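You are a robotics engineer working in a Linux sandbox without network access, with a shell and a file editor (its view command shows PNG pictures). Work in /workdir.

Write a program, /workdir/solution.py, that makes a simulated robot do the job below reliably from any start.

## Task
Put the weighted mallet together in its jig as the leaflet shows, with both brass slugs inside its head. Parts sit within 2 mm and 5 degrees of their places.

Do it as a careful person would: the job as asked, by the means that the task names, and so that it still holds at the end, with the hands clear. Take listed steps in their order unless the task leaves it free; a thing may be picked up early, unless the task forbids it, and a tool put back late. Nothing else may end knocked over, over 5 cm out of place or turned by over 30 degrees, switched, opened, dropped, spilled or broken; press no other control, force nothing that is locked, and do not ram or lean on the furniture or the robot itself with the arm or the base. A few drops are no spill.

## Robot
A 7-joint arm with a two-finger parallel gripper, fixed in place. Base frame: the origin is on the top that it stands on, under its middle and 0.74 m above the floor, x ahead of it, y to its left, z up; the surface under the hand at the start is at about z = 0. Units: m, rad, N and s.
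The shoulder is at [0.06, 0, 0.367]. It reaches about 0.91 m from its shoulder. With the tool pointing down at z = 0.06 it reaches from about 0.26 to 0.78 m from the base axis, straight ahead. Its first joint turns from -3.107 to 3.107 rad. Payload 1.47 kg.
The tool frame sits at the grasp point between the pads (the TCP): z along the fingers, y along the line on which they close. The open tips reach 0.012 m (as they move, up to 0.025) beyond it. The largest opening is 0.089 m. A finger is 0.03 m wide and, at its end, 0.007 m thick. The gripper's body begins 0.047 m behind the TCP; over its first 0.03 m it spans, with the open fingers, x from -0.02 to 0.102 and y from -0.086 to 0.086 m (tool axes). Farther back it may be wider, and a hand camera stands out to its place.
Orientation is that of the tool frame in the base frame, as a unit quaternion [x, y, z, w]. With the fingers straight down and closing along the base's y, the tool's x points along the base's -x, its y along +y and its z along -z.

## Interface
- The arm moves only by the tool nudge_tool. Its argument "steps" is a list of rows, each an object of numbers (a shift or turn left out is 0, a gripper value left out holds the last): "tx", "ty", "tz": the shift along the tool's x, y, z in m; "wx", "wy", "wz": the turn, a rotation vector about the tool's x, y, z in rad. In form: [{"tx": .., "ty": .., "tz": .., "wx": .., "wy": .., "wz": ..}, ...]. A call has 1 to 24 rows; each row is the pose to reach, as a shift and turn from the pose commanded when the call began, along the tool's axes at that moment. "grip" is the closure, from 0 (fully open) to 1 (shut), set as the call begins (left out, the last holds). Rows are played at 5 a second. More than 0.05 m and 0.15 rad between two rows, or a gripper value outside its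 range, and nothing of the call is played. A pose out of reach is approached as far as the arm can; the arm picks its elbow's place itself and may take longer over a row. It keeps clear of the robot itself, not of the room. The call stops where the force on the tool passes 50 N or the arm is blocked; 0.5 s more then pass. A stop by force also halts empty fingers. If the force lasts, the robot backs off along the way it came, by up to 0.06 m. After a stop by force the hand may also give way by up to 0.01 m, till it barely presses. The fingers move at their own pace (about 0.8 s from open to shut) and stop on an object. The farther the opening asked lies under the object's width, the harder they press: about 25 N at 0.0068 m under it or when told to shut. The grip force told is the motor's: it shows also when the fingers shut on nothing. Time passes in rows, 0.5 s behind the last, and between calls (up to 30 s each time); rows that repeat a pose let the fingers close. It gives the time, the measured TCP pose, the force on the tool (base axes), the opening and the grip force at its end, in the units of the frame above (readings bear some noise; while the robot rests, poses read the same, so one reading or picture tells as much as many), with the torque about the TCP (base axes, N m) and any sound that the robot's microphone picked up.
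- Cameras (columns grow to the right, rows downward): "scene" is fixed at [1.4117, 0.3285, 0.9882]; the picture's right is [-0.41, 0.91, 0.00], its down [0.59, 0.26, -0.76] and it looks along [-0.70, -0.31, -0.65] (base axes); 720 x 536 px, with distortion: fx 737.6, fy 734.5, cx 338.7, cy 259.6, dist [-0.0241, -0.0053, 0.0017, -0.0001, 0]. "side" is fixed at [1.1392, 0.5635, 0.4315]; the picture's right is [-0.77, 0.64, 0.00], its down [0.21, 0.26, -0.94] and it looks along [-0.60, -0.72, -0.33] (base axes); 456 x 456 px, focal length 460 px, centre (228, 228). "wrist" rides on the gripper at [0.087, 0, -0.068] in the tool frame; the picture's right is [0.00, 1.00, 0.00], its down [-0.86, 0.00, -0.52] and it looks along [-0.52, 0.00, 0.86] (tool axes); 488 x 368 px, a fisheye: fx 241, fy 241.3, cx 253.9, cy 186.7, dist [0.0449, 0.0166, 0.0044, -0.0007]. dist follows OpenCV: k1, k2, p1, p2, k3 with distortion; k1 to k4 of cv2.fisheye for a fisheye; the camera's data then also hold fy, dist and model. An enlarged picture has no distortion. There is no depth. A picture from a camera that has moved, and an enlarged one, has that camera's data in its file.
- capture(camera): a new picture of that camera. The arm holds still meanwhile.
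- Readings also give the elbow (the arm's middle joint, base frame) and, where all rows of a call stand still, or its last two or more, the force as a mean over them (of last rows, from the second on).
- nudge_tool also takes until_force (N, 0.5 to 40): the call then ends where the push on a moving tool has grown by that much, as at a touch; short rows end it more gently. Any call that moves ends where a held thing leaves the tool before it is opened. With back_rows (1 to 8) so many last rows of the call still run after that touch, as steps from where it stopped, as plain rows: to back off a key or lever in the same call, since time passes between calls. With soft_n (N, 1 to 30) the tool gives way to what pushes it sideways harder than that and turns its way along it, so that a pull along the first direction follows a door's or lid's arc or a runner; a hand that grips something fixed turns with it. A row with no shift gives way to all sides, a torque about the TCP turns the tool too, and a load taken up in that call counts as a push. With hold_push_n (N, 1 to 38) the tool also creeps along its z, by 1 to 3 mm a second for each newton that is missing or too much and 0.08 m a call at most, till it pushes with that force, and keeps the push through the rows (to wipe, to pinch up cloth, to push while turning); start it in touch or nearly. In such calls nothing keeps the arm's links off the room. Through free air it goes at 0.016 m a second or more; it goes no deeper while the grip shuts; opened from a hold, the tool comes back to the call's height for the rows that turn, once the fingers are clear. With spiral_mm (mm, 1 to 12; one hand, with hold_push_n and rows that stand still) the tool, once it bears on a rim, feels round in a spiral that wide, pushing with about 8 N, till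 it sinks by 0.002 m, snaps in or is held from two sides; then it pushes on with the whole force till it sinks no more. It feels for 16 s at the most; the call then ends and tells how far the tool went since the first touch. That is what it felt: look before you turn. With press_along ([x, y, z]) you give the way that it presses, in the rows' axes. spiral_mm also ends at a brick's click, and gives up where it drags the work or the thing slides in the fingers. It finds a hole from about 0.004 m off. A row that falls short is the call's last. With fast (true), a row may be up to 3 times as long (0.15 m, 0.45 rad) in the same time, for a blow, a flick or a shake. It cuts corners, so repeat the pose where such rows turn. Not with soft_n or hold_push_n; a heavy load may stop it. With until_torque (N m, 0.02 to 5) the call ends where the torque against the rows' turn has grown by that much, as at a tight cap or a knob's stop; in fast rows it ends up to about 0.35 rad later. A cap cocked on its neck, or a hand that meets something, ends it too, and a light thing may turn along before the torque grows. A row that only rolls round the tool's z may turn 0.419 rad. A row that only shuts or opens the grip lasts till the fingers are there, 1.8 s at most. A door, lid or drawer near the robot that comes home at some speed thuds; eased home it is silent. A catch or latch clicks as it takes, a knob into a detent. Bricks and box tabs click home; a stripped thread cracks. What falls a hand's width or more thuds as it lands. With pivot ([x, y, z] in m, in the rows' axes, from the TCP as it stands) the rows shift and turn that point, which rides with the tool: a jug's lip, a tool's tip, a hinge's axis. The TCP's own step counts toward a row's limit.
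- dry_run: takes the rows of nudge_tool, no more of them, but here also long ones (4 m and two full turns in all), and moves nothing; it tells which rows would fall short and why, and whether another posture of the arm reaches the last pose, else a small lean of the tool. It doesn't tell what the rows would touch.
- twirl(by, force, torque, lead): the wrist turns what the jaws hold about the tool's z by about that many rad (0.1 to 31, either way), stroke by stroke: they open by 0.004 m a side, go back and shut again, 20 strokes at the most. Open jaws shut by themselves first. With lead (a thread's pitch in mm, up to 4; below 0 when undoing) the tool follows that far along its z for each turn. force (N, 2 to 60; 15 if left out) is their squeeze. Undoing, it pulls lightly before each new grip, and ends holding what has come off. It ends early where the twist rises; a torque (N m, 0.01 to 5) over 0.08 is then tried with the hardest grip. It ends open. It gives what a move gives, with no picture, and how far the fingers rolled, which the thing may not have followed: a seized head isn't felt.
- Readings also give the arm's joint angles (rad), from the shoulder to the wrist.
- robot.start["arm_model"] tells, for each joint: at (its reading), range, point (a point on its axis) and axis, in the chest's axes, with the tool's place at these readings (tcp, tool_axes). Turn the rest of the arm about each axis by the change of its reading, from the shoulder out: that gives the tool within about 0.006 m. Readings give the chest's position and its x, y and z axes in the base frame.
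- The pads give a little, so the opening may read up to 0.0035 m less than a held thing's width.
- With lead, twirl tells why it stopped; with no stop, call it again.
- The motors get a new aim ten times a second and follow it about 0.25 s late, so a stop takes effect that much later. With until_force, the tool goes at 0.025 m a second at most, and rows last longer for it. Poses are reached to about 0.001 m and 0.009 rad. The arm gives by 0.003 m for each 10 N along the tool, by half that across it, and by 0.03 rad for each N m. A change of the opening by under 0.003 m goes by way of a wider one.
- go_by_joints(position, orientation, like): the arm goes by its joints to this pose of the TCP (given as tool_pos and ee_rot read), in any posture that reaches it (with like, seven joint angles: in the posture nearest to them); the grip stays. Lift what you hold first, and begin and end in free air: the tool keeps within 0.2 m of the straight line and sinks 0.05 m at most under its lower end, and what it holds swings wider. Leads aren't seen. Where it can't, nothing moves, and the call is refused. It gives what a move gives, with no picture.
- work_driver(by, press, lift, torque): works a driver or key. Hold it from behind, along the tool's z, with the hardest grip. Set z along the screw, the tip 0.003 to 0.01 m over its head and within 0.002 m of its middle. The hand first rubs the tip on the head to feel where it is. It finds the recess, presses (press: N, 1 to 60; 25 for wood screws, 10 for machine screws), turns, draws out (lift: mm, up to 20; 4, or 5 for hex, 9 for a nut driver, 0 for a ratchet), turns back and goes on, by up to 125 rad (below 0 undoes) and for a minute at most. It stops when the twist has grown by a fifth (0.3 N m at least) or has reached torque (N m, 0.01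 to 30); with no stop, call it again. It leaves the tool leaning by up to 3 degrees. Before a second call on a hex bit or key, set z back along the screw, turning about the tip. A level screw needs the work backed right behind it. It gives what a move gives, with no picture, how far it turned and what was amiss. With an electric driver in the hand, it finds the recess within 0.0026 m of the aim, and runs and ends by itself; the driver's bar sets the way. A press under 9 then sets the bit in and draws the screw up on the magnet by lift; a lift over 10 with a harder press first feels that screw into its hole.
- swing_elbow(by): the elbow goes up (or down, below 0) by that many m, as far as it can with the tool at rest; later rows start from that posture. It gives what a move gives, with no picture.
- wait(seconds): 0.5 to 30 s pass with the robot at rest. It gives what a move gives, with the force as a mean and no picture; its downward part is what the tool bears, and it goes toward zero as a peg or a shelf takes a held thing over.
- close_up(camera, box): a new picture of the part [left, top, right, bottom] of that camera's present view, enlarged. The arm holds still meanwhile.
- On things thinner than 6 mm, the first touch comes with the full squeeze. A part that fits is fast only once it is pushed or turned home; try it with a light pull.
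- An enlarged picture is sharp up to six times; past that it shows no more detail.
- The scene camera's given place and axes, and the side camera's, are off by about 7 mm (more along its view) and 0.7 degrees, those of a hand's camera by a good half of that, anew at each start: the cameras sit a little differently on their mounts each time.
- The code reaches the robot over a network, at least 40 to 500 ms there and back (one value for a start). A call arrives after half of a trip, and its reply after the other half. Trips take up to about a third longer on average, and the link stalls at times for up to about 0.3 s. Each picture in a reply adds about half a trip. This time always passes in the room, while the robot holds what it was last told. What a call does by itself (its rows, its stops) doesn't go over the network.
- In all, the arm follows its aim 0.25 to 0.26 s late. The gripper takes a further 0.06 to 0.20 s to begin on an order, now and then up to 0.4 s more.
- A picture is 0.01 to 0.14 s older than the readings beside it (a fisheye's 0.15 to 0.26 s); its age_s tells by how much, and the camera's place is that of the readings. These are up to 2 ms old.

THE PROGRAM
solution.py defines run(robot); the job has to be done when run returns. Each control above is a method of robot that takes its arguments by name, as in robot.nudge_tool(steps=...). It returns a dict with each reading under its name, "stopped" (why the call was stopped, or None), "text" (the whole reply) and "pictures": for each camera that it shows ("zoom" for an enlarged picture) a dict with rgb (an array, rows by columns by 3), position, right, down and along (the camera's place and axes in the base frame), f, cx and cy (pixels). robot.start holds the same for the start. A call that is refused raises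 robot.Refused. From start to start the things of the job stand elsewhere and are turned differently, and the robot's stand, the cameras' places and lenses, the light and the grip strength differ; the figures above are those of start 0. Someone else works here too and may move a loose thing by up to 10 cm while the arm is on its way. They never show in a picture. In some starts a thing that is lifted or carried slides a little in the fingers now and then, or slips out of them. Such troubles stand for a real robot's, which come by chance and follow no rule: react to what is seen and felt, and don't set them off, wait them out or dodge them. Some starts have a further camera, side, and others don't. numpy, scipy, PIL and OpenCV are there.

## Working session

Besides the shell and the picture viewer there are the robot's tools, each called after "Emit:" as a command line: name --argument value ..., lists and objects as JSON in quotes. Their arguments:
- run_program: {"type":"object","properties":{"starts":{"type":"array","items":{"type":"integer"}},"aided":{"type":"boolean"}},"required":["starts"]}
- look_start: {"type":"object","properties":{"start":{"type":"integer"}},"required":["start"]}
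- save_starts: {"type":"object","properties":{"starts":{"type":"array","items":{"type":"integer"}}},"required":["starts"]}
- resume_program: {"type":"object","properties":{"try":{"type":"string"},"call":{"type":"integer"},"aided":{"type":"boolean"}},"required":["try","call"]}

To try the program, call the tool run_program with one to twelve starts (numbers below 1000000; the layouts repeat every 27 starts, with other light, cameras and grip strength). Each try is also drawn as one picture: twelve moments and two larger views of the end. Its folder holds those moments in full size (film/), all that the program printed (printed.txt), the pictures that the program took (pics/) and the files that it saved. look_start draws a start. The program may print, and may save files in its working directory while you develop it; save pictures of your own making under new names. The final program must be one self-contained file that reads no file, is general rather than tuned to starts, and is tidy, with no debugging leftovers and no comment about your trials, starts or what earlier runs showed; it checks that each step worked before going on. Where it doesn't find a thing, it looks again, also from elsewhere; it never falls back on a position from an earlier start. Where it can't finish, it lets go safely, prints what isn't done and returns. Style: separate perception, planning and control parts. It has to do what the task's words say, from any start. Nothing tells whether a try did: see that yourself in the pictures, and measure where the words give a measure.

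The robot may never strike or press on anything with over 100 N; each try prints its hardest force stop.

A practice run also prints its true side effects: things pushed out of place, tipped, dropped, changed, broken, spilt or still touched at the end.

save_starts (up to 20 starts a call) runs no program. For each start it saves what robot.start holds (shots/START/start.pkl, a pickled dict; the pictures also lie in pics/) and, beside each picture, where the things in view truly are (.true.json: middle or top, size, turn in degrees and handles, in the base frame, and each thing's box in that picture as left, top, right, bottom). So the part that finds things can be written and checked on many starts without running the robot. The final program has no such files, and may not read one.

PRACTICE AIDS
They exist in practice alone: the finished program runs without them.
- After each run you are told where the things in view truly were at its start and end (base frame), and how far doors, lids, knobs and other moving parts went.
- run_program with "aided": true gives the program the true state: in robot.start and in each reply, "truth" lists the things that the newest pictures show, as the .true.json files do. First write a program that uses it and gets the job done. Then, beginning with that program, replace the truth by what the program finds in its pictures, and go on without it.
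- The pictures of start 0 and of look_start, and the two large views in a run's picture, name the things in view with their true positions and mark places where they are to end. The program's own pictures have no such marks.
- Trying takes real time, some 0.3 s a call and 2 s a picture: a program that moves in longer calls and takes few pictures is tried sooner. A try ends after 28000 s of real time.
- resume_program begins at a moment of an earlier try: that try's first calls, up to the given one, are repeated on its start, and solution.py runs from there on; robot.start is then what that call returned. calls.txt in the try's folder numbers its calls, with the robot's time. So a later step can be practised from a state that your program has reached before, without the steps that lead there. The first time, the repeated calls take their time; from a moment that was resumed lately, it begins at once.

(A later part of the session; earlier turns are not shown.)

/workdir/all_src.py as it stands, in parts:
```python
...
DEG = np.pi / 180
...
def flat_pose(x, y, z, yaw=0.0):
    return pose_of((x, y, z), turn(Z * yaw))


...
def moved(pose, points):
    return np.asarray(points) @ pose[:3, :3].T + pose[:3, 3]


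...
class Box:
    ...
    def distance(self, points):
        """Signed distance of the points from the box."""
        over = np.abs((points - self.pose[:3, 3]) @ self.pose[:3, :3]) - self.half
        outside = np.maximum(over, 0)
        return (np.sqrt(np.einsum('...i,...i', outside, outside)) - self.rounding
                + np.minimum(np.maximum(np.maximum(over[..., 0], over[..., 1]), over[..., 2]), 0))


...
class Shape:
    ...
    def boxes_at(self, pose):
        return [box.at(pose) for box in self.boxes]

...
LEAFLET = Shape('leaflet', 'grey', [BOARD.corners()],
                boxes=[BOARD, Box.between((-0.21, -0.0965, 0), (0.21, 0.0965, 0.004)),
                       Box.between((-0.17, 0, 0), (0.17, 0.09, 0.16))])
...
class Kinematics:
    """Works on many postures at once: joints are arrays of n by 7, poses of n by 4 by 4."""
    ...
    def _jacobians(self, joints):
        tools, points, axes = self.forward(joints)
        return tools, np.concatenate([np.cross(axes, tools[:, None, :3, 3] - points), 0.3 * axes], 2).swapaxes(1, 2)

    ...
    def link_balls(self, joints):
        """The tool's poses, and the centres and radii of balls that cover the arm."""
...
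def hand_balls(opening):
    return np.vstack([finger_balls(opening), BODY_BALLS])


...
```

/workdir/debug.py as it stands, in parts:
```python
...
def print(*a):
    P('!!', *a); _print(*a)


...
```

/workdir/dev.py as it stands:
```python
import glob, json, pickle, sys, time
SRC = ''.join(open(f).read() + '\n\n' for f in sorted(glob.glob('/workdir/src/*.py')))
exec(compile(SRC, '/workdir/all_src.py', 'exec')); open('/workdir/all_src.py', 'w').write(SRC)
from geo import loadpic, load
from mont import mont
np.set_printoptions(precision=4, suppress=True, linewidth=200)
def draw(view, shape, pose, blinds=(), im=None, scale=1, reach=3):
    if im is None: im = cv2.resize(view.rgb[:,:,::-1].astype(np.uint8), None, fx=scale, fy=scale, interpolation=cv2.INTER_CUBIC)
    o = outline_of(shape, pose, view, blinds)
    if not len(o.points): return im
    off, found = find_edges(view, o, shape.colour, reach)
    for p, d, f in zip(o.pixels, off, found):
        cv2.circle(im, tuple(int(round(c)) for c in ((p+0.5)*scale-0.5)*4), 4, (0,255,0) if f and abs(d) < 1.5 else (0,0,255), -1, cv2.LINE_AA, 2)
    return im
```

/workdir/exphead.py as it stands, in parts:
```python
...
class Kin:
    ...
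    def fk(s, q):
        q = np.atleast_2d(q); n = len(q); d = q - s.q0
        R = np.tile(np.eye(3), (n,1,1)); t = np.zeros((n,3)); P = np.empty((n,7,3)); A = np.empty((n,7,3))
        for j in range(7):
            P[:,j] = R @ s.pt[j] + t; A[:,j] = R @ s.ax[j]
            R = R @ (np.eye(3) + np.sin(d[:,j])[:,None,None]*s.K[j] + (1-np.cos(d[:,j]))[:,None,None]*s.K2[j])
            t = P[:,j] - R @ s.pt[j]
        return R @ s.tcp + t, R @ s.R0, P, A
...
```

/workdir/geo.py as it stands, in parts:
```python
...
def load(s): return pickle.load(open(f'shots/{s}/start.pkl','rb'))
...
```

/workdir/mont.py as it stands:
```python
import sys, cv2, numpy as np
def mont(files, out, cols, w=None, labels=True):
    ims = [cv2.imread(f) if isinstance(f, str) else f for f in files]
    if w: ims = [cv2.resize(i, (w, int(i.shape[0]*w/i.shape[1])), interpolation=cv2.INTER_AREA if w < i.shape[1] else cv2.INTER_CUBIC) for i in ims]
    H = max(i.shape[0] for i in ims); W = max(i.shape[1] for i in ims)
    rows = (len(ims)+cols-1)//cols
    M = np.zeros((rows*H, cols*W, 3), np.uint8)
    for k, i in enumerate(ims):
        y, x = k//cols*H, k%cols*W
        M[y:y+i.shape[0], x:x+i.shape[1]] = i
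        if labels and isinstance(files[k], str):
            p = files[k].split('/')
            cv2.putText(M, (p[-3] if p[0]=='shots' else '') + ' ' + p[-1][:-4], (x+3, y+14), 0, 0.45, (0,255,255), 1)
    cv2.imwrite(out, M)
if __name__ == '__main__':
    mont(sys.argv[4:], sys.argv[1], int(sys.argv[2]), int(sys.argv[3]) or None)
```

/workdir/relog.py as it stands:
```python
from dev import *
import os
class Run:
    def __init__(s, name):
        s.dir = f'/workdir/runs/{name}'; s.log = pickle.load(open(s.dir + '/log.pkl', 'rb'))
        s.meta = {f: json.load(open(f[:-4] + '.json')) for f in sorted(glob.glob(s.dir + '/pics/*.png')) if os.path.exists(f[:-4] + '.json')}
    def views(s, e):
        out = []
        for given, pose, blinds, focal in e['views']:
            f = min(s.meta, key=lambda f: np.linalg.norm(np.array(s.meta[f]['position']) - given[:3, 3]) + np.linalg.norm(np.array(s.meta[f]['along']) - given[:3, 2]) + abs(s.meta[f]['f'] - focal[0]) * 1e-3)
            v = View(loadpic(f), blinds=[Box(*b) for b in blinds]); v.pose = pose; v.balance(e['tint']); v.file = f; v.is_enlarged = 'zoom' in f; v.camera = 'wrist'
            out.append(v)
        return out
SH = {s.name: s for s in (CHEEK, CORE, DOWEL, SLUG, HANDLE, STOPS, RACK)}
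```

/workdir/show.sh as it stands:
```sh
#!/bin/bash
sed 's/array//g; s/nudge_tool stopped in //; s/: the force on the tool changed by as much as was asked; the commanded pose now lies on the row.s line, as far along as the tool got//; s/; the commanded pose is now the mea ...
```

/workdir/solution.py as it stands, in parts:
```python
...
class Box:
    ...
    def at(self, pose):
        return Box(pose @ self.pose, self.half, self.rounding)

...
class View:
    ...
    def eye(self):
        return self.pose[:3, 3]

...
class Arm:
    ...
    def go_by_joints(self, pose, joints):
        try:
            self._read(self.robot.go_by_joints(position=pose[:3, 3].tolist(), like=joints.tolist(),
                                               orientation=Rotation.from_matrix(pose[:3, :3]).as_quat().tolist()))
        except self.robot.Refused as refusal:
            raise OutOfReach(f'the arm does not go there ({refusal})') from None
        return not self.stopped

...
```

View /workdir/v/a.png

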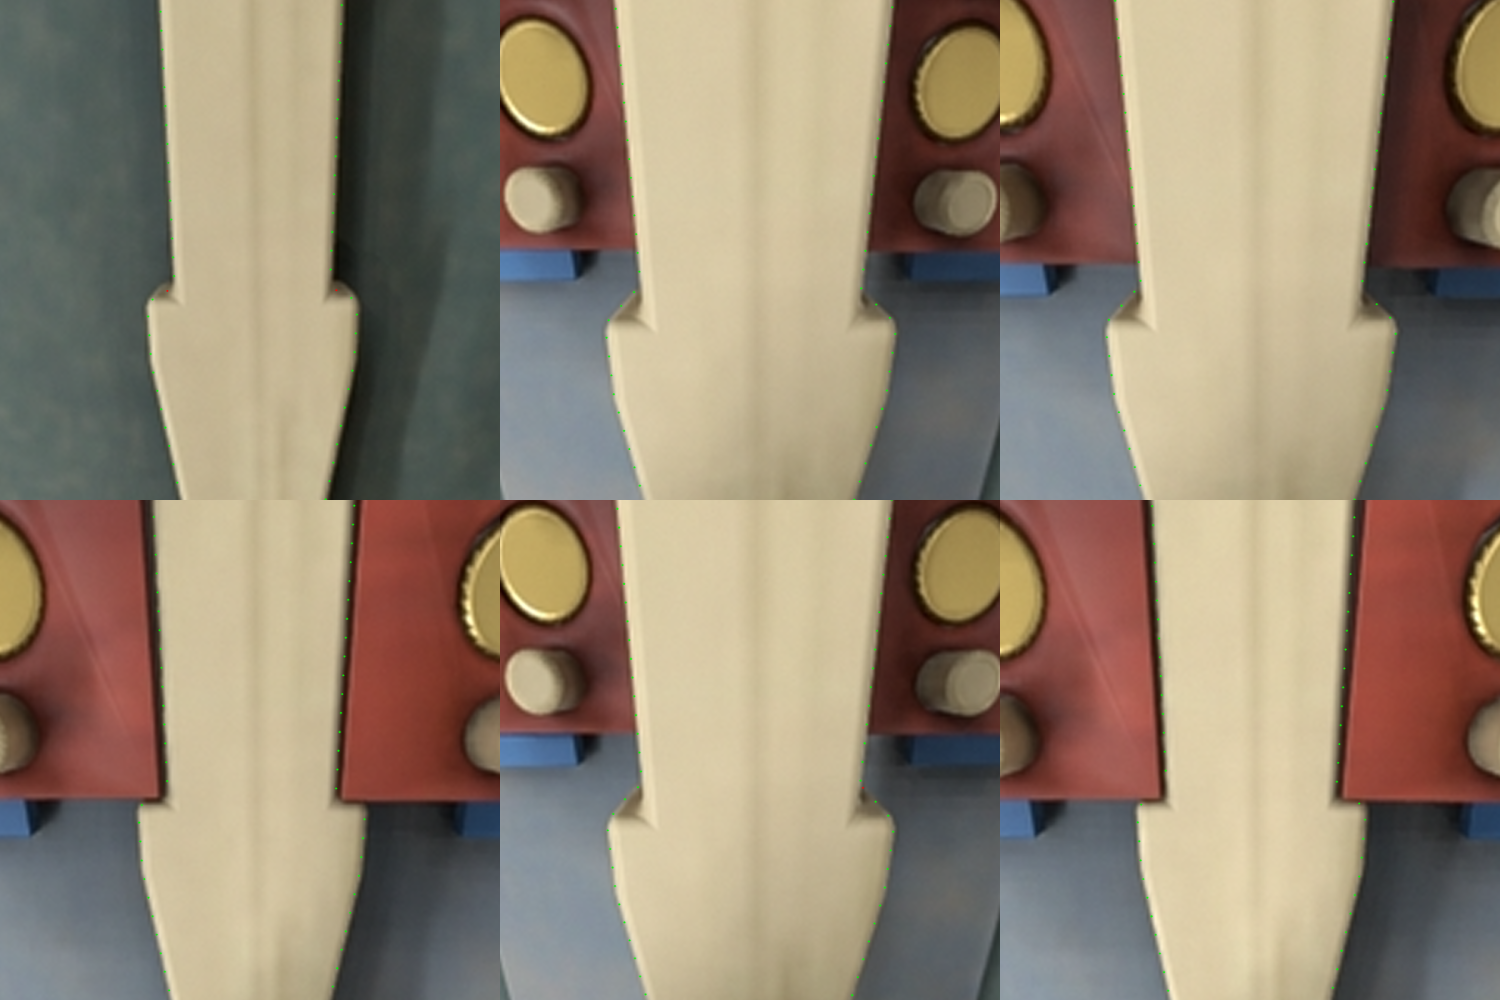

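```bash
cd /workdir && for s in 0 1 2; do echo "== $s"; ./show.sh 013_start$s 130 | grep -E "seated (cheek|core)|!!|REFUSED" | grep -v "handle:" | head -14; done; ./show.sh 013_start2 150 | grep -B8 -A8 "did not close"
```

```text
== 0
68 85s seated cheek True sup 0.92 n 412 0. -0.3 0.5 2. 3.1 -4. 
82 105s REFUSED go_by_joints it found no way there; nothing moved 0.465 -0.337 0.167 -0.268 0.344 -0.516 2.292 -1.329 0.028 -2.292
82 105s !! front right dowel: the arm does not go there it found no way there; nothing moved
83 105s REFUSED go_by_joints it found no way there; nothing moved 0.465 -0.336 0.167 -0.268 0.344 -0.516 2.292 -1.328 0.027 -2.161
83 105s !! front right dowel: the arm does not go there it found no way there; nothing moved
84 105s REFUSED go_by_joints it found no way there; nothing moved 0.465 -0.336 0.167 -0.268 0.344 -0.516 2.293 -1.328 0.026 -2.031
84 105s !! front right dowel: the arm does not go there it found no way there; nothing moved
85 105s REFUSED go_by_joints it found no way there; nothing moved 0.465 -0.336 0.167 -0.268 0.343 -0.516 2.294 -1.328 0.025 -1.9 0
85 105s !! front right dowel: the arm does not go there it found no way there; nothing moved
86 105s REFUSED go_by_joints it found no way there; nothing moved 0.465 -0.335 0.167 -0.268 0.343 -0.516 2.295 -1.328 0.024 -1.769
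86 105s !! front right dowel: the arm does not go there it found no way there; nothing moved
87 105s REFUSED go_by_joints it found no way there; nothing moved 0.465 -0.335 0.167 -0.268 0.343 -0.516 2.295 -1.328 0.023 -1.638
87 105s !! front right dowel: the arm does not go there it found no way there; nothing moved
88 105s REFUSED go_by_joints it found no way there; nothing moved 0.465 -0.335 0.167 -0.268 0.343 -0.516 2.296 -1.329 0.022 -1.507
== 1
70 87s seated cheek True sup 0.99 n 407 0.1 0.5 -0.2 -1.4 -0.1 0.3
187 239s seated core True sup 0.91 n 297 0.9 -0.8 -0.5 1.3 -0.8 -0. 
211 271s seated core True sup 0.87 n 308 1.1 -0.8 -0.5 0.2 1.9 1.2
543 668s seated cheek True sup 0.84 n 328 -0.2 -0.5 -0.4 3.7 3.6 1.9
546 674s !! The mallet is put together.
== 2
80 96s seated cheek True sup 0.99 n 402 0.1 -0.2 -0.1 0.5 -0.4 4.3
201 258s seated core True sup 0.94 n 298 0.5 -0.1 -0.3 1.6 1.5 2.7
244 323s seated core True sup 0.94 n 314 -0. -0.1 -0.6 -0.6 1. 2.4
290 379s !! right slug: the slug does not go in
325 417s !! right slug: the slug does not go in
355 453s !! left slug: the fingers did not close on the slug
519 647s seated cheek True sup 0.85 n 318 -0.4 0.2 0.1 -2.6 -3.6 1.1
523 654s !! The mallet is put together.
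329 421s held sup 0.76 n 71 -0.1 0.2 0.1 -5.6 e -0.3 -0. -0.6
332 423s held sup 0.68 n 53 0.3 -0.1 -0.3 4.9 e 0.3 -0.3 0.4 -2.1 -39. 
334 426s stop row 7 F 0.3 -0.2 -0.1
337 428s held sup 0.70 n 57 -0.2 -0.1 0. 2.4 e 0.3 0.7 -0.1 -0.8 -39.2
340 433s held sup 0.91 n 33 -1. 0. 1.2 -15.8 e -0.8 0.5 -1. 
340 433s release at -0.2 -39.3 52. F -0.5 -0.1 1.1
343 436s seated slug True
349 443s measure True sup 0.72 n 97 e 0.6 -0. -0.5
355 453s !! left slug: the fingers did not close on the slug
360 459s scan wrist cpu 0.4 +slug0.268 0.324 e 0.7 0.1 -0.5 -slug
360 459s suspects wrist slug 
365 464s measure True sup 0.73 n 97 e 0.7 0.2 -0.5
371 474s take slug True tilt 0 w 17.7 cost 0.6 
375 479s held sup 0.91 n 70 -0.2 -0.4 -1.3 9.2 e 0.5 -0.2 1.1
378 481s held sup 0.71 n 69 -0.3 -0.4 0.3 24.8 e -0. 0.7 0.8 -0.1 38.6
381 485s held sup 1.00 n 30 -0.3 0.5 0.5 -8.1 e -0.2 0.5 0.3
381 485s release at 0.1 40.2 52.3 F 0.6 0.4 0.7
```

```bash
cd /workdir && sed -n '348,358p' runs/013_start2/calls.txt | cut -c1-260; python3 -c "
from relog import *
r=Run('013_start2')
for e in r.log:
    if e['n'] in (349,365): print(e['tag'], e['n'], e['pose'][:3,3], e['tool'][:3,3], [t['centre'] for t in e['truth'] if 'slug' in t['name']])
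"; grep -n -i "slug" runs/013_start2/dbg.txt | head -5 | cut -c1-200
```

```text
348 443.1 s capture
349 443.5 s close_up
350 444.0 s dry_run
351 445.8 s nudge_tool
352 449.5 s nudge_tool
353 450.8 s nudge_tool
354 452.0 s nudge_tool
355 453.3 s nudge_tool
356 455.8 s nudge_tool
357 457.7 s go_by_joints
358 458.9 s wait
measure 349 [0.2336 0.272  0.0115] [0.2343 0.2729 0.1178] [[0.555, -0.182, 0.04], [0.233, 0.272, 0.012]]
measure 365 [0.2677 0.3242 0.0115] [0.2677 0.3241 0.1175] [[0.555, -0.182, 0.04], [0.267, 0.324, 0.012]]
5:[19 21s] scan wrist cpu 1.1 +dowel[0.449, 0.11] e[ 1.4  0.3 -0. ] +dowel[0.417, 0.137] e[ 1.7  0.7 -0. ] +dowel[0.384, 0.163] e[ 1.   1.2 -0. ] +dowel[0.351, 0.19] e[ 1.1  0.7 -0. ] +slug[0.586, 0.0
21:[85 102s] scan wrist cpu 0.5 +slug[0.234, 0.273] e[ 0.5  0.6 -0.5]
70:[256 341s] take slug True tilt 0 w 18.0 cost 0.1 
84:[290 379s] !! right slug: the slug does not go in
98:[325 417s] !! right slug: the slug does not go in
```

```bash
cd /workdir && grep -m1 REFUSED runs/013_start0/dbg.txt; grep REFUSED runs/013_start0/dbg.txt | sed -n '14,16p' | cut -c1-420; grep -c REFUSED runs/013_start0/dbg.txt; sed -n '76,83p' runs/013_start0/calls.txt; tail -5 runs/013_start0/dbg.txt | cut -c1-200; cat exphead.py | head -60
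```

```text
[82 105s] REFUSED go_by_joints it found no way there; nothing moved [[0.465, -0.337, 0.167], [-0.268, 0.344, -0.516, 2.292, -1.329, 0.028, -2.292], [0.115, 0.952, -0.231, 0.163]] from [0.173, -0.245, 0.143] [-0.255, 0.307, -1.035, 2.456, -2.662, -0.581, -2.21]
10
76 95.6 s dry_run
77 96.7 s nudge_tool
78 99.7 s nudge_tool
79 101.8 s nudge_tool
80 103.0 s nudge_tool
81 105.2 s nudge_tool
82 109.5 s go_by_joints
83 111.1 s go_by_joints
[96 114s]   held sup 0.96 n 57 (array([ 1.6,  0.5, -0.1,  7.9]), 'e', array([0.6, 0.1, 0.4]))
[99 119s]    stop nudge_tool stopped in row 6: the force on the tool changed by as much as was asked; the commanded pose now lies on the row's line, as far along as the tool got F [-0.2, -0.4, 0.3]
[99 119s]   release at [299.1 146.6  28.1] F [-0.2 -0.4  0.3]
[105 130s] !! Not done: front right dowel, rear right dowel, front left dowel, rear left dowel, right core, left core, right slug, left slug, handle, upper cheek.
[105 130s] end real 143 cpu 26
import numpy as np, pickle, time
from scipy.spatial.transform import Rotation as Rot
np.set_printoptions(precision=4, suppress=True, linewidth=200)
DOWN = np.diag([-1., 1., -1.])
def Rz(a): return Rot.from_euler('z', a).as_matrix()
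def Ry(a): return Rot.from_euler('y', a).as_matrix()
def Rx(a): return Rot.from_euler('x', a).as_matrix()
def ori(yaw, tilt=0, roll=0): return Rz(np.radians(yaw)) @ DOWN @ Ry(np.radians(tilt)) @ Rx(np.radians(roll))
class Arm:
    def __init__(s, robot):
        s.r = robot; s.last = robot.start; s.sync(); s.log = []
    def meas(s): return np.array(s.last['tool_pos']), Rot.from_quat(s.last['ee_rot']).as_matrix()
    def sync(s): s.p, s.R = s.meas()
    def row(s, p, R):
        t = s.R.T @ (p - s.p); w = Rot.from_matrix(s.R.T @ R).as_rotvec()
        return dict(zip(('tx','ty','tz','wx','wy','wz'), map(float, np.r_[t, w])))
    def go(s, p, R=None, step=0.04, hold=1, **kw):
        p = np.array(p, float); R = s.R if R is None else R
        while True:
            w = Rot.from_matrix(s.R.T @ R).as_rotvec()
            n = max(1, int(np.ceil(max(np.linalg.norm(p - s.p)/step, np.linalg.norm(w)/0.14))))
            m = min(n, 24-hold)
            P = [(s.p + (p-s.p)*i/n, s.R @ Rot.from_rotvec(w*i/n).as_matrix()) for i in range(1, m+1)]
            if m == n: P += [P[-1]]*hold
            s.last = s.r.nudge_tool(steps=[s.row(*x) for x in P], **kw)
            s.p, s.R = P[-1]
            if s.last['stopped']:
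                print('STOP', s.last['text']); s.sync(); break
            if m == n: break
        return s.last
    def err(s):
        p, R = s.meas()
        return np.r_[(p - s.p)*1e3, Rot.from_matrix(R @ s.R.T).as_rotvec()*1e3]
    def snap(s, tag, box=None):
        r = s.r.capture(camera='wrist') if box is None else s.r.close_up(camera='wrist', box=[int(b) for b in box])
        pic = list(r['pictures'].values())[0]
        s.log.append(dict(tag=tag, pic=pic, cmd=(s.p, s.R), meas=s.meas(), q=s.last['joint angles'], w=s.last['gripper_width'], box=box, truth=r.get('truth')))
        return pic
    def zoom(s, tag, X, rad):
        p, R = s.p, s.R
        c = p + R @ [0.087, 0, -0.068]; A = np.array([[0,1,0],[-.856,0,-.517],[-.517,0,.856]]) @ R.T
        v = A @ (np.array(X) - c); d = np.linalg.norm(v); r = np.hypot(*v[:2]); th = np.arctan2(r, v[2]); th *= 1+.0449*th**2+.0166*th**4
        u = np.array([253.9, 186.7]) + 241*th*v[:2]/r; h = max(241*rad/d, 30)
        return s.snap(tag, [max(u[0]-h,0), max(u[1]-h,0), min(u[0]+h,488), min(u[1]+h,368)])
    def save(s): pickle.dump(s.log, open('log.pkl', 'wb'))

def skew(a): return np.array([[0,-a[2],a[1]],[a[2],0,-a[0]],[-a[1],a[0],0]])
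class Kin:
    def __init__(s, st):
        m = st['arm_model']; c = np.array([0, 0, 0.367])
        s.q0 = np.array(m['at']); s.lo, s.hi = np.array(m['range']).T
        s.pt = np.array(m['point']) + c; ax = np.array(m['axis']); s.ax = ax/np.linalg.norm(ax, axis=1)[:,None]
        s.K = np.array([skew(a) for a in s.ax]); s.K2 = s.K @ s.K
        s.tcp = np.array(m['tcp']) + c; s.R0 = Rot.from_matrix(np.array(m['tool_axes']).T).as_matrix()
    def fk(s, q):
        q = np.atleast_2d(q); n = len(q); d = q - s.q0
        R = np.tile(np.eye(3), (n,1,1)); t = np.zeros((n,3)); P = np.empty((n,7,3)); A = np.empty((n,7,3))
        for j in range(7):
            P[:,j] = R @ s.pt[j] + t; A[:,j] = R @ s.ax[j]
            R = R @ (np.eye(3) + np.sin(d[:,j])[:,None,None]*s.K[j] + (1-np.cos(d[:,j]))[:,None,None]*s.K2[j])
```

```bash
cd /workdir && cat exphead.py > solution.py && cat >> solution.py <<'E'

def run(robot):
    k = Kin(robot.start) if 'arm_model' in robot.start else None
    print(k is not None)
    q0 = np.array(robot.start['joint angles']); mid = np.array([-0.268, 0.344, -0.516, 2.292, -1.329, 0.028, -2.292])
    import pickle
    if k is None: k = Kin(pickle.load(open('/workdir/shots/0/start.pkl','rb')))
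    def go(q):
        o = k.fk(q); p, R = o[0][0], o[1][0]
        try:
            r = robot.go_by_joints(position=p.tolist(), orientation=Rot.from_matrix(R).as_quat().tolist(), like=q.tolist())
            return np.round(np.array(r['joint angles']) - q, 2)
        except robot.Refused as e: return str(e)
    for s in (1, 0.9, 1.1, 0.7, 1.3, 0.5, 1.6, 2):
        r = go(q0 + s*(mid-q0)); print(s, r)
        if not isinstance(r, str): print('   back', go(q0))
E
sed -n '60,75p' exphead.py
```

```text
            R = R @ (np.eye(3) + np.sin(d[:,j])[:,None,None]*s.K[j] + (1-np.cos(d[:,j]))[:,None,None]*s.K2[j])
            t = P[:,j] - R @ s.pt[j]
        return R @ s.tcp + t, R @ s.R0, P, A
    def ik(s, p, R, q, it=60):
        q = np.array(q, float)
        for i in range(it):
            x, Rt, P, A = s.fk(q)
            e = np.c_[p - x, 0.3*Rot.from_matrix(R @ Rt.transpose(0,2,1)).as_rotvec()]
            J = np.concatenate([np.cross(A, x[:,None]-P), 0.3*A], 2).transpose(0,2,1)
            dq = (J.transpose(0,2,1) @ np.linalg.solve(J @ J.transpose(0,2,1) + 1e-4*np.eye(6), e[...,None]))[...,0]
            dq *= np.minimum(1, 0.4/np.maximum(np.abs(dq).max(1), 1e-9))[:,None]
            q = q + dq; q[:,6] = (q[:,6]+np.pi) % (2*np.pi) - np.pi
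            q = np.clip(q, s.lo+0.15, s.hi-0.15)
        return q, np.linalg.norm(e, axis=1)
    def best(s, p, R):
        az = np.arctan2(p[1], p[0]-0.06)
```

```bash
cd /workdir && python3 - <<'E'
import pickle
m = pickle.load(open('shots/0/start.pkl','rb'))['arm_model']
s = open('solution.py').read().replace("Kin(pickle.load(open('/workdir/shots/0/start.pkl','rb')))", "Kin({'arm_model': %r})" % {k: (v.tolist() if hasattr(v,'tolist') else v) for k, v in m.items()})
open('solution.py','w').write(s)
E
```

```text
(no output)
```

Emit:
resume_program --try "013_start0" --call 81 --aided true

```text
start 0: the program ran to its end; ended at 109 s after 10 calls; force stops 0; side effects: ml dowel0 is still touched; picture: runs/014_start0/film.png
truly, at the start (base frame, m): mallet cheek middle [0.536, -0.022, 0.008], turned 62.0 degrees; mallet cheek middle [0.807, -0.136, 0.008], turned 98.0 degrees; mallet core middle [0.736, 0.088, 0.012], turned -143.0 degrees; brass slug middle [0.176, 0.063, 0.012], turned 96.0 degrees; mallet core middle [0.563, -0.31, 0.012], turned -51.0 degrees; brass slug middle [0.302, -0.272, 0.012], turned 56.0 degrees; maple dowel middle [0.172, -0.246, 0.033], turned -180.0 degrees; maple dowel middle [0.13, -0.246, 0.033], turned -180.0 degrees; maple dowel middle [0.088, -0.246, 0.033], turned -180.0 degrees; maple dowel middle [0.046, -0.247, 0.033], turned -180.0 degrees; mallet handle middle [0.789, -0.349, 0.012], turned 140.0 degrees; mallet leaflet middle [0.424, -0.49, 0.133], turned -178.0 degrees
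truly, at the end (base frame, m): mallet cheek middle [0.52, -0.175, 0.02], turned 0.0 degrees; mallet cheek middle [0.807, -0.136, 0.008], turned 98.0 degrees; mallet core middle [0.736, 0.088, 0.012], turned -143.0 degrees; brass slug middle [0.176, 0.063, 0.012], turned 96.0 degrees; mallet core middle [0.563, -0.31, 0.012], turned -51.0 degrees; brass slug middle [0.302, -0.272, 0.012], turned 56.0 degrees; maple dowel middle [0.172, -0.246, 0.111], turned -179.0 degrees; maple dowel middle [0.13, -0.246, 0.033], turned -180.0 degrees; maple dowel middle [0.088, -0.246, 0.033], turned -180.0 degrees; maple dowel middle [0.046, -0.247, 0.033], turned -180.0 degrees; mallet handle middle [0.789, -0.349, 0.012], turned 140.0 degrees; dowel rack middle [0.109, -0.246, 0.011], turned -180.0 degrees; mallet leaflet middle [0.424, -0.49, 0.133], turned -178.0 degrees
True
1 it found no way there; nothing moved
0.9 it found no way there; nothing moved
1.1 it found no way there; nothing moved
0.7 [-0.    0.   -0.   -0.01 -0.02 -0.01  0.02]
   back [ 0.01  0.   -0.01  0.    0.01  0.   -0.01]
1.3 it found no way there; nothing moved
0.5 [-0.03 -0.01  0.03 -0.01 -0.03  0.01  0.02]
   back [-0.01 -0.01  0.02 -0.   -0.01  0.    0.01]
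1.6 it found no way there; nothing moved
2 it found no way there; nothing moved
```

```bash
cd /workdir && grep -E "backdrop|sight" runs/013_start0/dbg.txt | tail -4 | cut -c1-200; python3 - <<'E'
from dev import *
st = pickle.load(open('shots/0/start.pkl','rb')); k = Kinematics(st)
q0 = np.array([-0.255, 0.307, -1.035, 2.456, -2.662, -0.581, -2.21]); mid = np.array([-0.268, 0.344, -0.516, 2.292, -1.329, 0.028, -2.292])
leaf = flat_pose(0.424,-0.49,0,-178*DEG)
for s in np.arange(0,2.01,.1):
    q = q0+s*(mid-q0); tools, c, r = k.link_balls(q); hb = hand_balls(0.01); hc = moved(tools[0], hb[:,:3])
    dl = min((b.distance(hc)-hb[:,3]).min() for b in LEAFLET.boxes_at(leaf)); da = min((b.distance(c[0])-r).min() for b in LEAFLET.boxes_at(leaf))
    self_ = (np.linalg.norm(hc[:,None]-c[0,:6], axis=2)-hb[:,3:]-r[:6]).min()
    print('%.1f'%s, tools[0,:3,3].round(3), 'tilt %.0f'%(np.arccos(-tools[0,2,2])/DEG), 'leaf hand %.3f arm %.3f self %.3f'%(dl,da,self_), 'weak %.3f'%np.linalg.svd(k._jacobians(q[None])[1], compute_uv=False)[0,-1])
E
```

```text
[29 36s] backdrop True sup 0.93 n 337 leaflet [ 95.7 313.1] 1 e None wall 0.46 1 cpu 4.0
[33 44s] sight True sup 0.88 n 293 [-1.3 -0.9  6.9  2.6 -6.4 -0.5] jig [ 520.4 -174.1] 179.95 doubt 1.0
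[37 50s] sight True sup 0.99 n 251 [-1.7 -0.9  7.   2.5 -5.7 -0.5] jig [ 520.4 -174.2] 179.96 doubt 0.8
[41 55s] sight True sup 0.98 n 297 [-1.7 -0.6  7.1  3.1 -5.4  1.3] jig [ 520.3 -174.4] 179.87 doubt 0.7
0.0 [ 0.173 -0.245  0.143] tilt 0 leaf hand 0.179 arm 0.193 self 0.133 weak 0.062
0.1 [ 0.212 -0.261  0.138] tilt 5 leaf hand 0.161 arm 0.191 self 0.138 weak 0.060
0.2 [ 0.25  -0.276  0.137] tilt 10 leaf hand 0.146 arm 0.191 self 0.142 weak 0.054
0.3 [ 0.286 -0.29   0.137] tilt 15 leaf hand 0.133 arm 0.193 self 0.146 weak 0.045
0.4 [ 0.32  -0.302  0.14 ] tilt 19 leaf hand 0.122 arm 0.196 self 0.150 weak 0.034
0.5 [ 0.351 -0.313  0.144] tilt 23 leaf hand 0.113 arm 0.199 self 0.153 weak 0.023
0.6 [ 0.38  -0.322  0.149] tilt 26 leaf hand 0.107 arm 0.201 self 0.156 weak 0.013
0.7 [ 0.405 -0.329  0.154] tilt 29 leaf hand 0.103 arm 0.201 self 0.159 weak 0.007
0.8 [ 0.428 -0.334  0.159] tilt 31 leaf hand 0.101 arm 0.201 self 0.162 weak 0.011
0.9 [ 0.448 -0.337  0.164] tilt 32 leaf hand 0.101 arm 0.203 self 0.164 weak 0.019
1.0 [ 0.465 -0.337  0.167] tilt 33 leaf hand 0.103 arm 0.207 self 0.166 weak 0.028
1.1 [ 0.479 -0.334  0.169] tilt 33 leaf hand 0.106 arm 0.211 self 0.168 weak 0.036
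1.2 [ 0.491 -0.327  0.169] tilt 32 leaf hand 0.110 arm 0.216 self 0.170 weak 0.045
1.3 [ 0.502 -0.317  0.168] tilt 30 leaf hand 0.117 arm 0.223 self 0.171 weak 0.054
1.4 [ 0.51  -0.304  0.166] tilt 28 leaf hand 0.127 arm 0.231 self 0.172 weak 0.063
1.5 [ 0.517 -0.286  0.162] tilt 25 leaf hand 0.139 arm 0.240 self 0.173 weak 0.072
1.6 [ 0.523 -0.264  0.157] tilt 21 leaf hand 0.155 arm 0.251 self 0.174 weak 0.082
1.7 [ 0.527 -0.238  0.152] tilt 16 leaf hand 0.175 arm 0.264 self 0.175 weak 0.093
1.8 [ 0.532 -0.208  0.148] tilt 11 leaf hand 0.199 arm 0.278 self 0.175 weak 0.104
1.9 [ 0.535 -0.174  0.144] tilt 6 leaf hand 0.226 arm 0.295 self 0.175 weak 0.115
2.0 [ 0.539 -0.136  0.142] tilt 0 leaf hand 0.260 arm 0.314 self 0.174 weak 0.127
```

```bash
cd /workdir && python3 - <<'E'
s = open('solution.py').read()
i = s.index("    for s in (1, 0.9")
s = s[:i] + '''    at = lambda s: q0 + s*(mid-q0); e = np.eye(7)
    for s in (0.7, 1.0, 1.3, 2): print('A', s, go(at(s)))
    h = at(2) - 0.25*e[1]; print('up', go(h))
    for d in (0.45, 0.6, 0.8, 1.2):
        r = go(h + d*e[5]); print('B', d, r)
        if not isinstance(r, str): print('  back', go(h))
    for d in (0.4, 0.8, 1.2): print('B steps', d, go(h + d*e[5]))
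    print('D', go(h + 1.2*e[5] + 0.4*e[6]), go(h + 1.2*e[5] + 1.5*e[6]))
    print('ret', go(h + 0.8*e[5]), go(h + 0.4*e[5]), go(h))
    print('E', go(h - 0.4*e[5]), go(h - 0.8*e[5]), go(h - 0.4*e[5]), go(h))
    print('C', go(q0))
'''
open('solution.py','w').write(s)
E
```

```text
(no output)
```

Emit:
resume_program --try "013_start0" --call 81

```text
start 0: the program ran to its end; ended at 143 s after 26 calls; force stops 0; side effects: ml dowel0 is still touched; picture: runs/015_start0/film.png
truly, at the start (base frame, m): mallet cheek middle [0.536, -0.022, 0.008], turned 62.0 degrees; mallet cheek middle [0.807, -0.136, 0.008], turned 98.0 degrees; mallet core middle [0.736, 0.088, 0.012], turned -143.0 degrees; brass slug middle [0.176, 0.063, 0.012], turned 96.0 degrees; mallet core middle [0.563, -0.31, 0.012], turned -51.0 degrees; brass slug middle [0.302, -0.272, 0.012], turned 56.0 degrees; maple dowel middle [0.172, -0.246, 0.033], turned -180.0 degrees; maple dowel middle [0.13, -0.246, 0.033], turned -180.0 degrees; maple dowel middle [0.088, -0.246, 0.033], turned -180.0 degrees; maple dowel middle [0.046, -0.247, 0.033], turned -180.0 degrees; mallet handle middle [0.789, -0.349, 0.012], turned 140.0 degrees; mallet leaflet middle [0.424, -0.49, 0.133], turned -178.0 degrees
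truly, at the end (base frame, m): mallet cheek middle [0.52, -0.175, 0.02], turned 0.0 degrees; mallet cheek middle [0.807, -0.136, 0.008], turned 98.0 degrees; mallet core middle [0.736, 0.088, 0.012], turned -143.0 degrees; brass slug middle [0.176, 0.063, 0.012], turned 96.0 degrees; mallet core middle [0.563, -0.31, 0.012], turned -51.0 degrees; brass slug middle [0.302, -0.272, 0.012], turned 56.0 degrees; maple dowel middle [0.584, -0.146, 0.24], turned 89.0 degrees; maple dowel middle [0.13, -0.246, 0.033], turned -180.0 degrees; maple dowel middle [0.088, -0.246, 0.033], turned -180.0 degrees; maple dowel middle [0.046, -0.247, 0.033], turned -180.0 degrees; mallet handle middle [0.789, -0.349, 0.012], turned 140.0 degrees; mallet leaflet middle [0.424, -0.49, 0.133], turned -178.0 degrees
True
A 0.7 [ 0.    0.   -0.01 -0.01 -0.03 -0.01  0.03]
A 1.0 [ 0.01  0.   -0.01  0.01  0.03 -0.   -0.03]
A 1.3 [-0.01  0.    0.    0.   -0.01 -0.    0.01]
A 2 [-0.02 -0.    0.02  0.   -0.02 -0.    0.01]
up [-0.03  0.    0.03 -0.   -0.01  0.    0.  ]
B 0.45 [-0.03  0.    0.03  0.01 -0.   -0.    0.  ]
  back [-0.03  0.    0.03  0.    0.    0.   -0.01]
B 0.6 [-0.03  0.    0.03  0.   -0.   -0.   -0.  ]
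  back [-0.03  0.    0.03  0.   -0.01 -0.    0.01]
B 0.8 [-0.03  0.    0.03  0.   -0.   -0.   -0.  ]
  back [-0.03  0.    0.03  0.   -0.01 -0.01  0.  ]
B 1.2 [-0.03  0.    0.03  0.   -0.   -0.    0.  ]
  back [-0.02  0.    0.02  0.   -0.01  0.    0.01]
B steps 0.4 [-0.02  0.    0.03  0.   -0.01 -0.    0.  ]
B steps 0.8 [-0.02  0.    0.02  0.   -0.   -0.    0.  ]
B steps 1.2 [-0.02  0.    0.02  0.   -0.   -0.    0.01]
D [ 0.  0.  0.  0. -0. -0. -0.] [ 0.04  0.   -0.04 -0.    0.    0.   -0.01]
ret [ 0.02 -0.   -0.02  0.    0.   -0.   -0.  ] [ 0.02  0.   -0.02 -0.    0.    0.   -0.01] [ 0.02  0.   -0.02 -0.    0.01  0.   -0.01]
E [ 0.02  0.   -0.02 -0.   -0.    0.    0.  ] [-0.05  0.    0.04 -0.   -0.04  0.    0.04] [-0.05  0.    0.05 -0.   -0.02  0.    0.01] [-0.05  0.    0.05  0.   -0.01  0.    0.01]
C it found no way there; nothing moved
```

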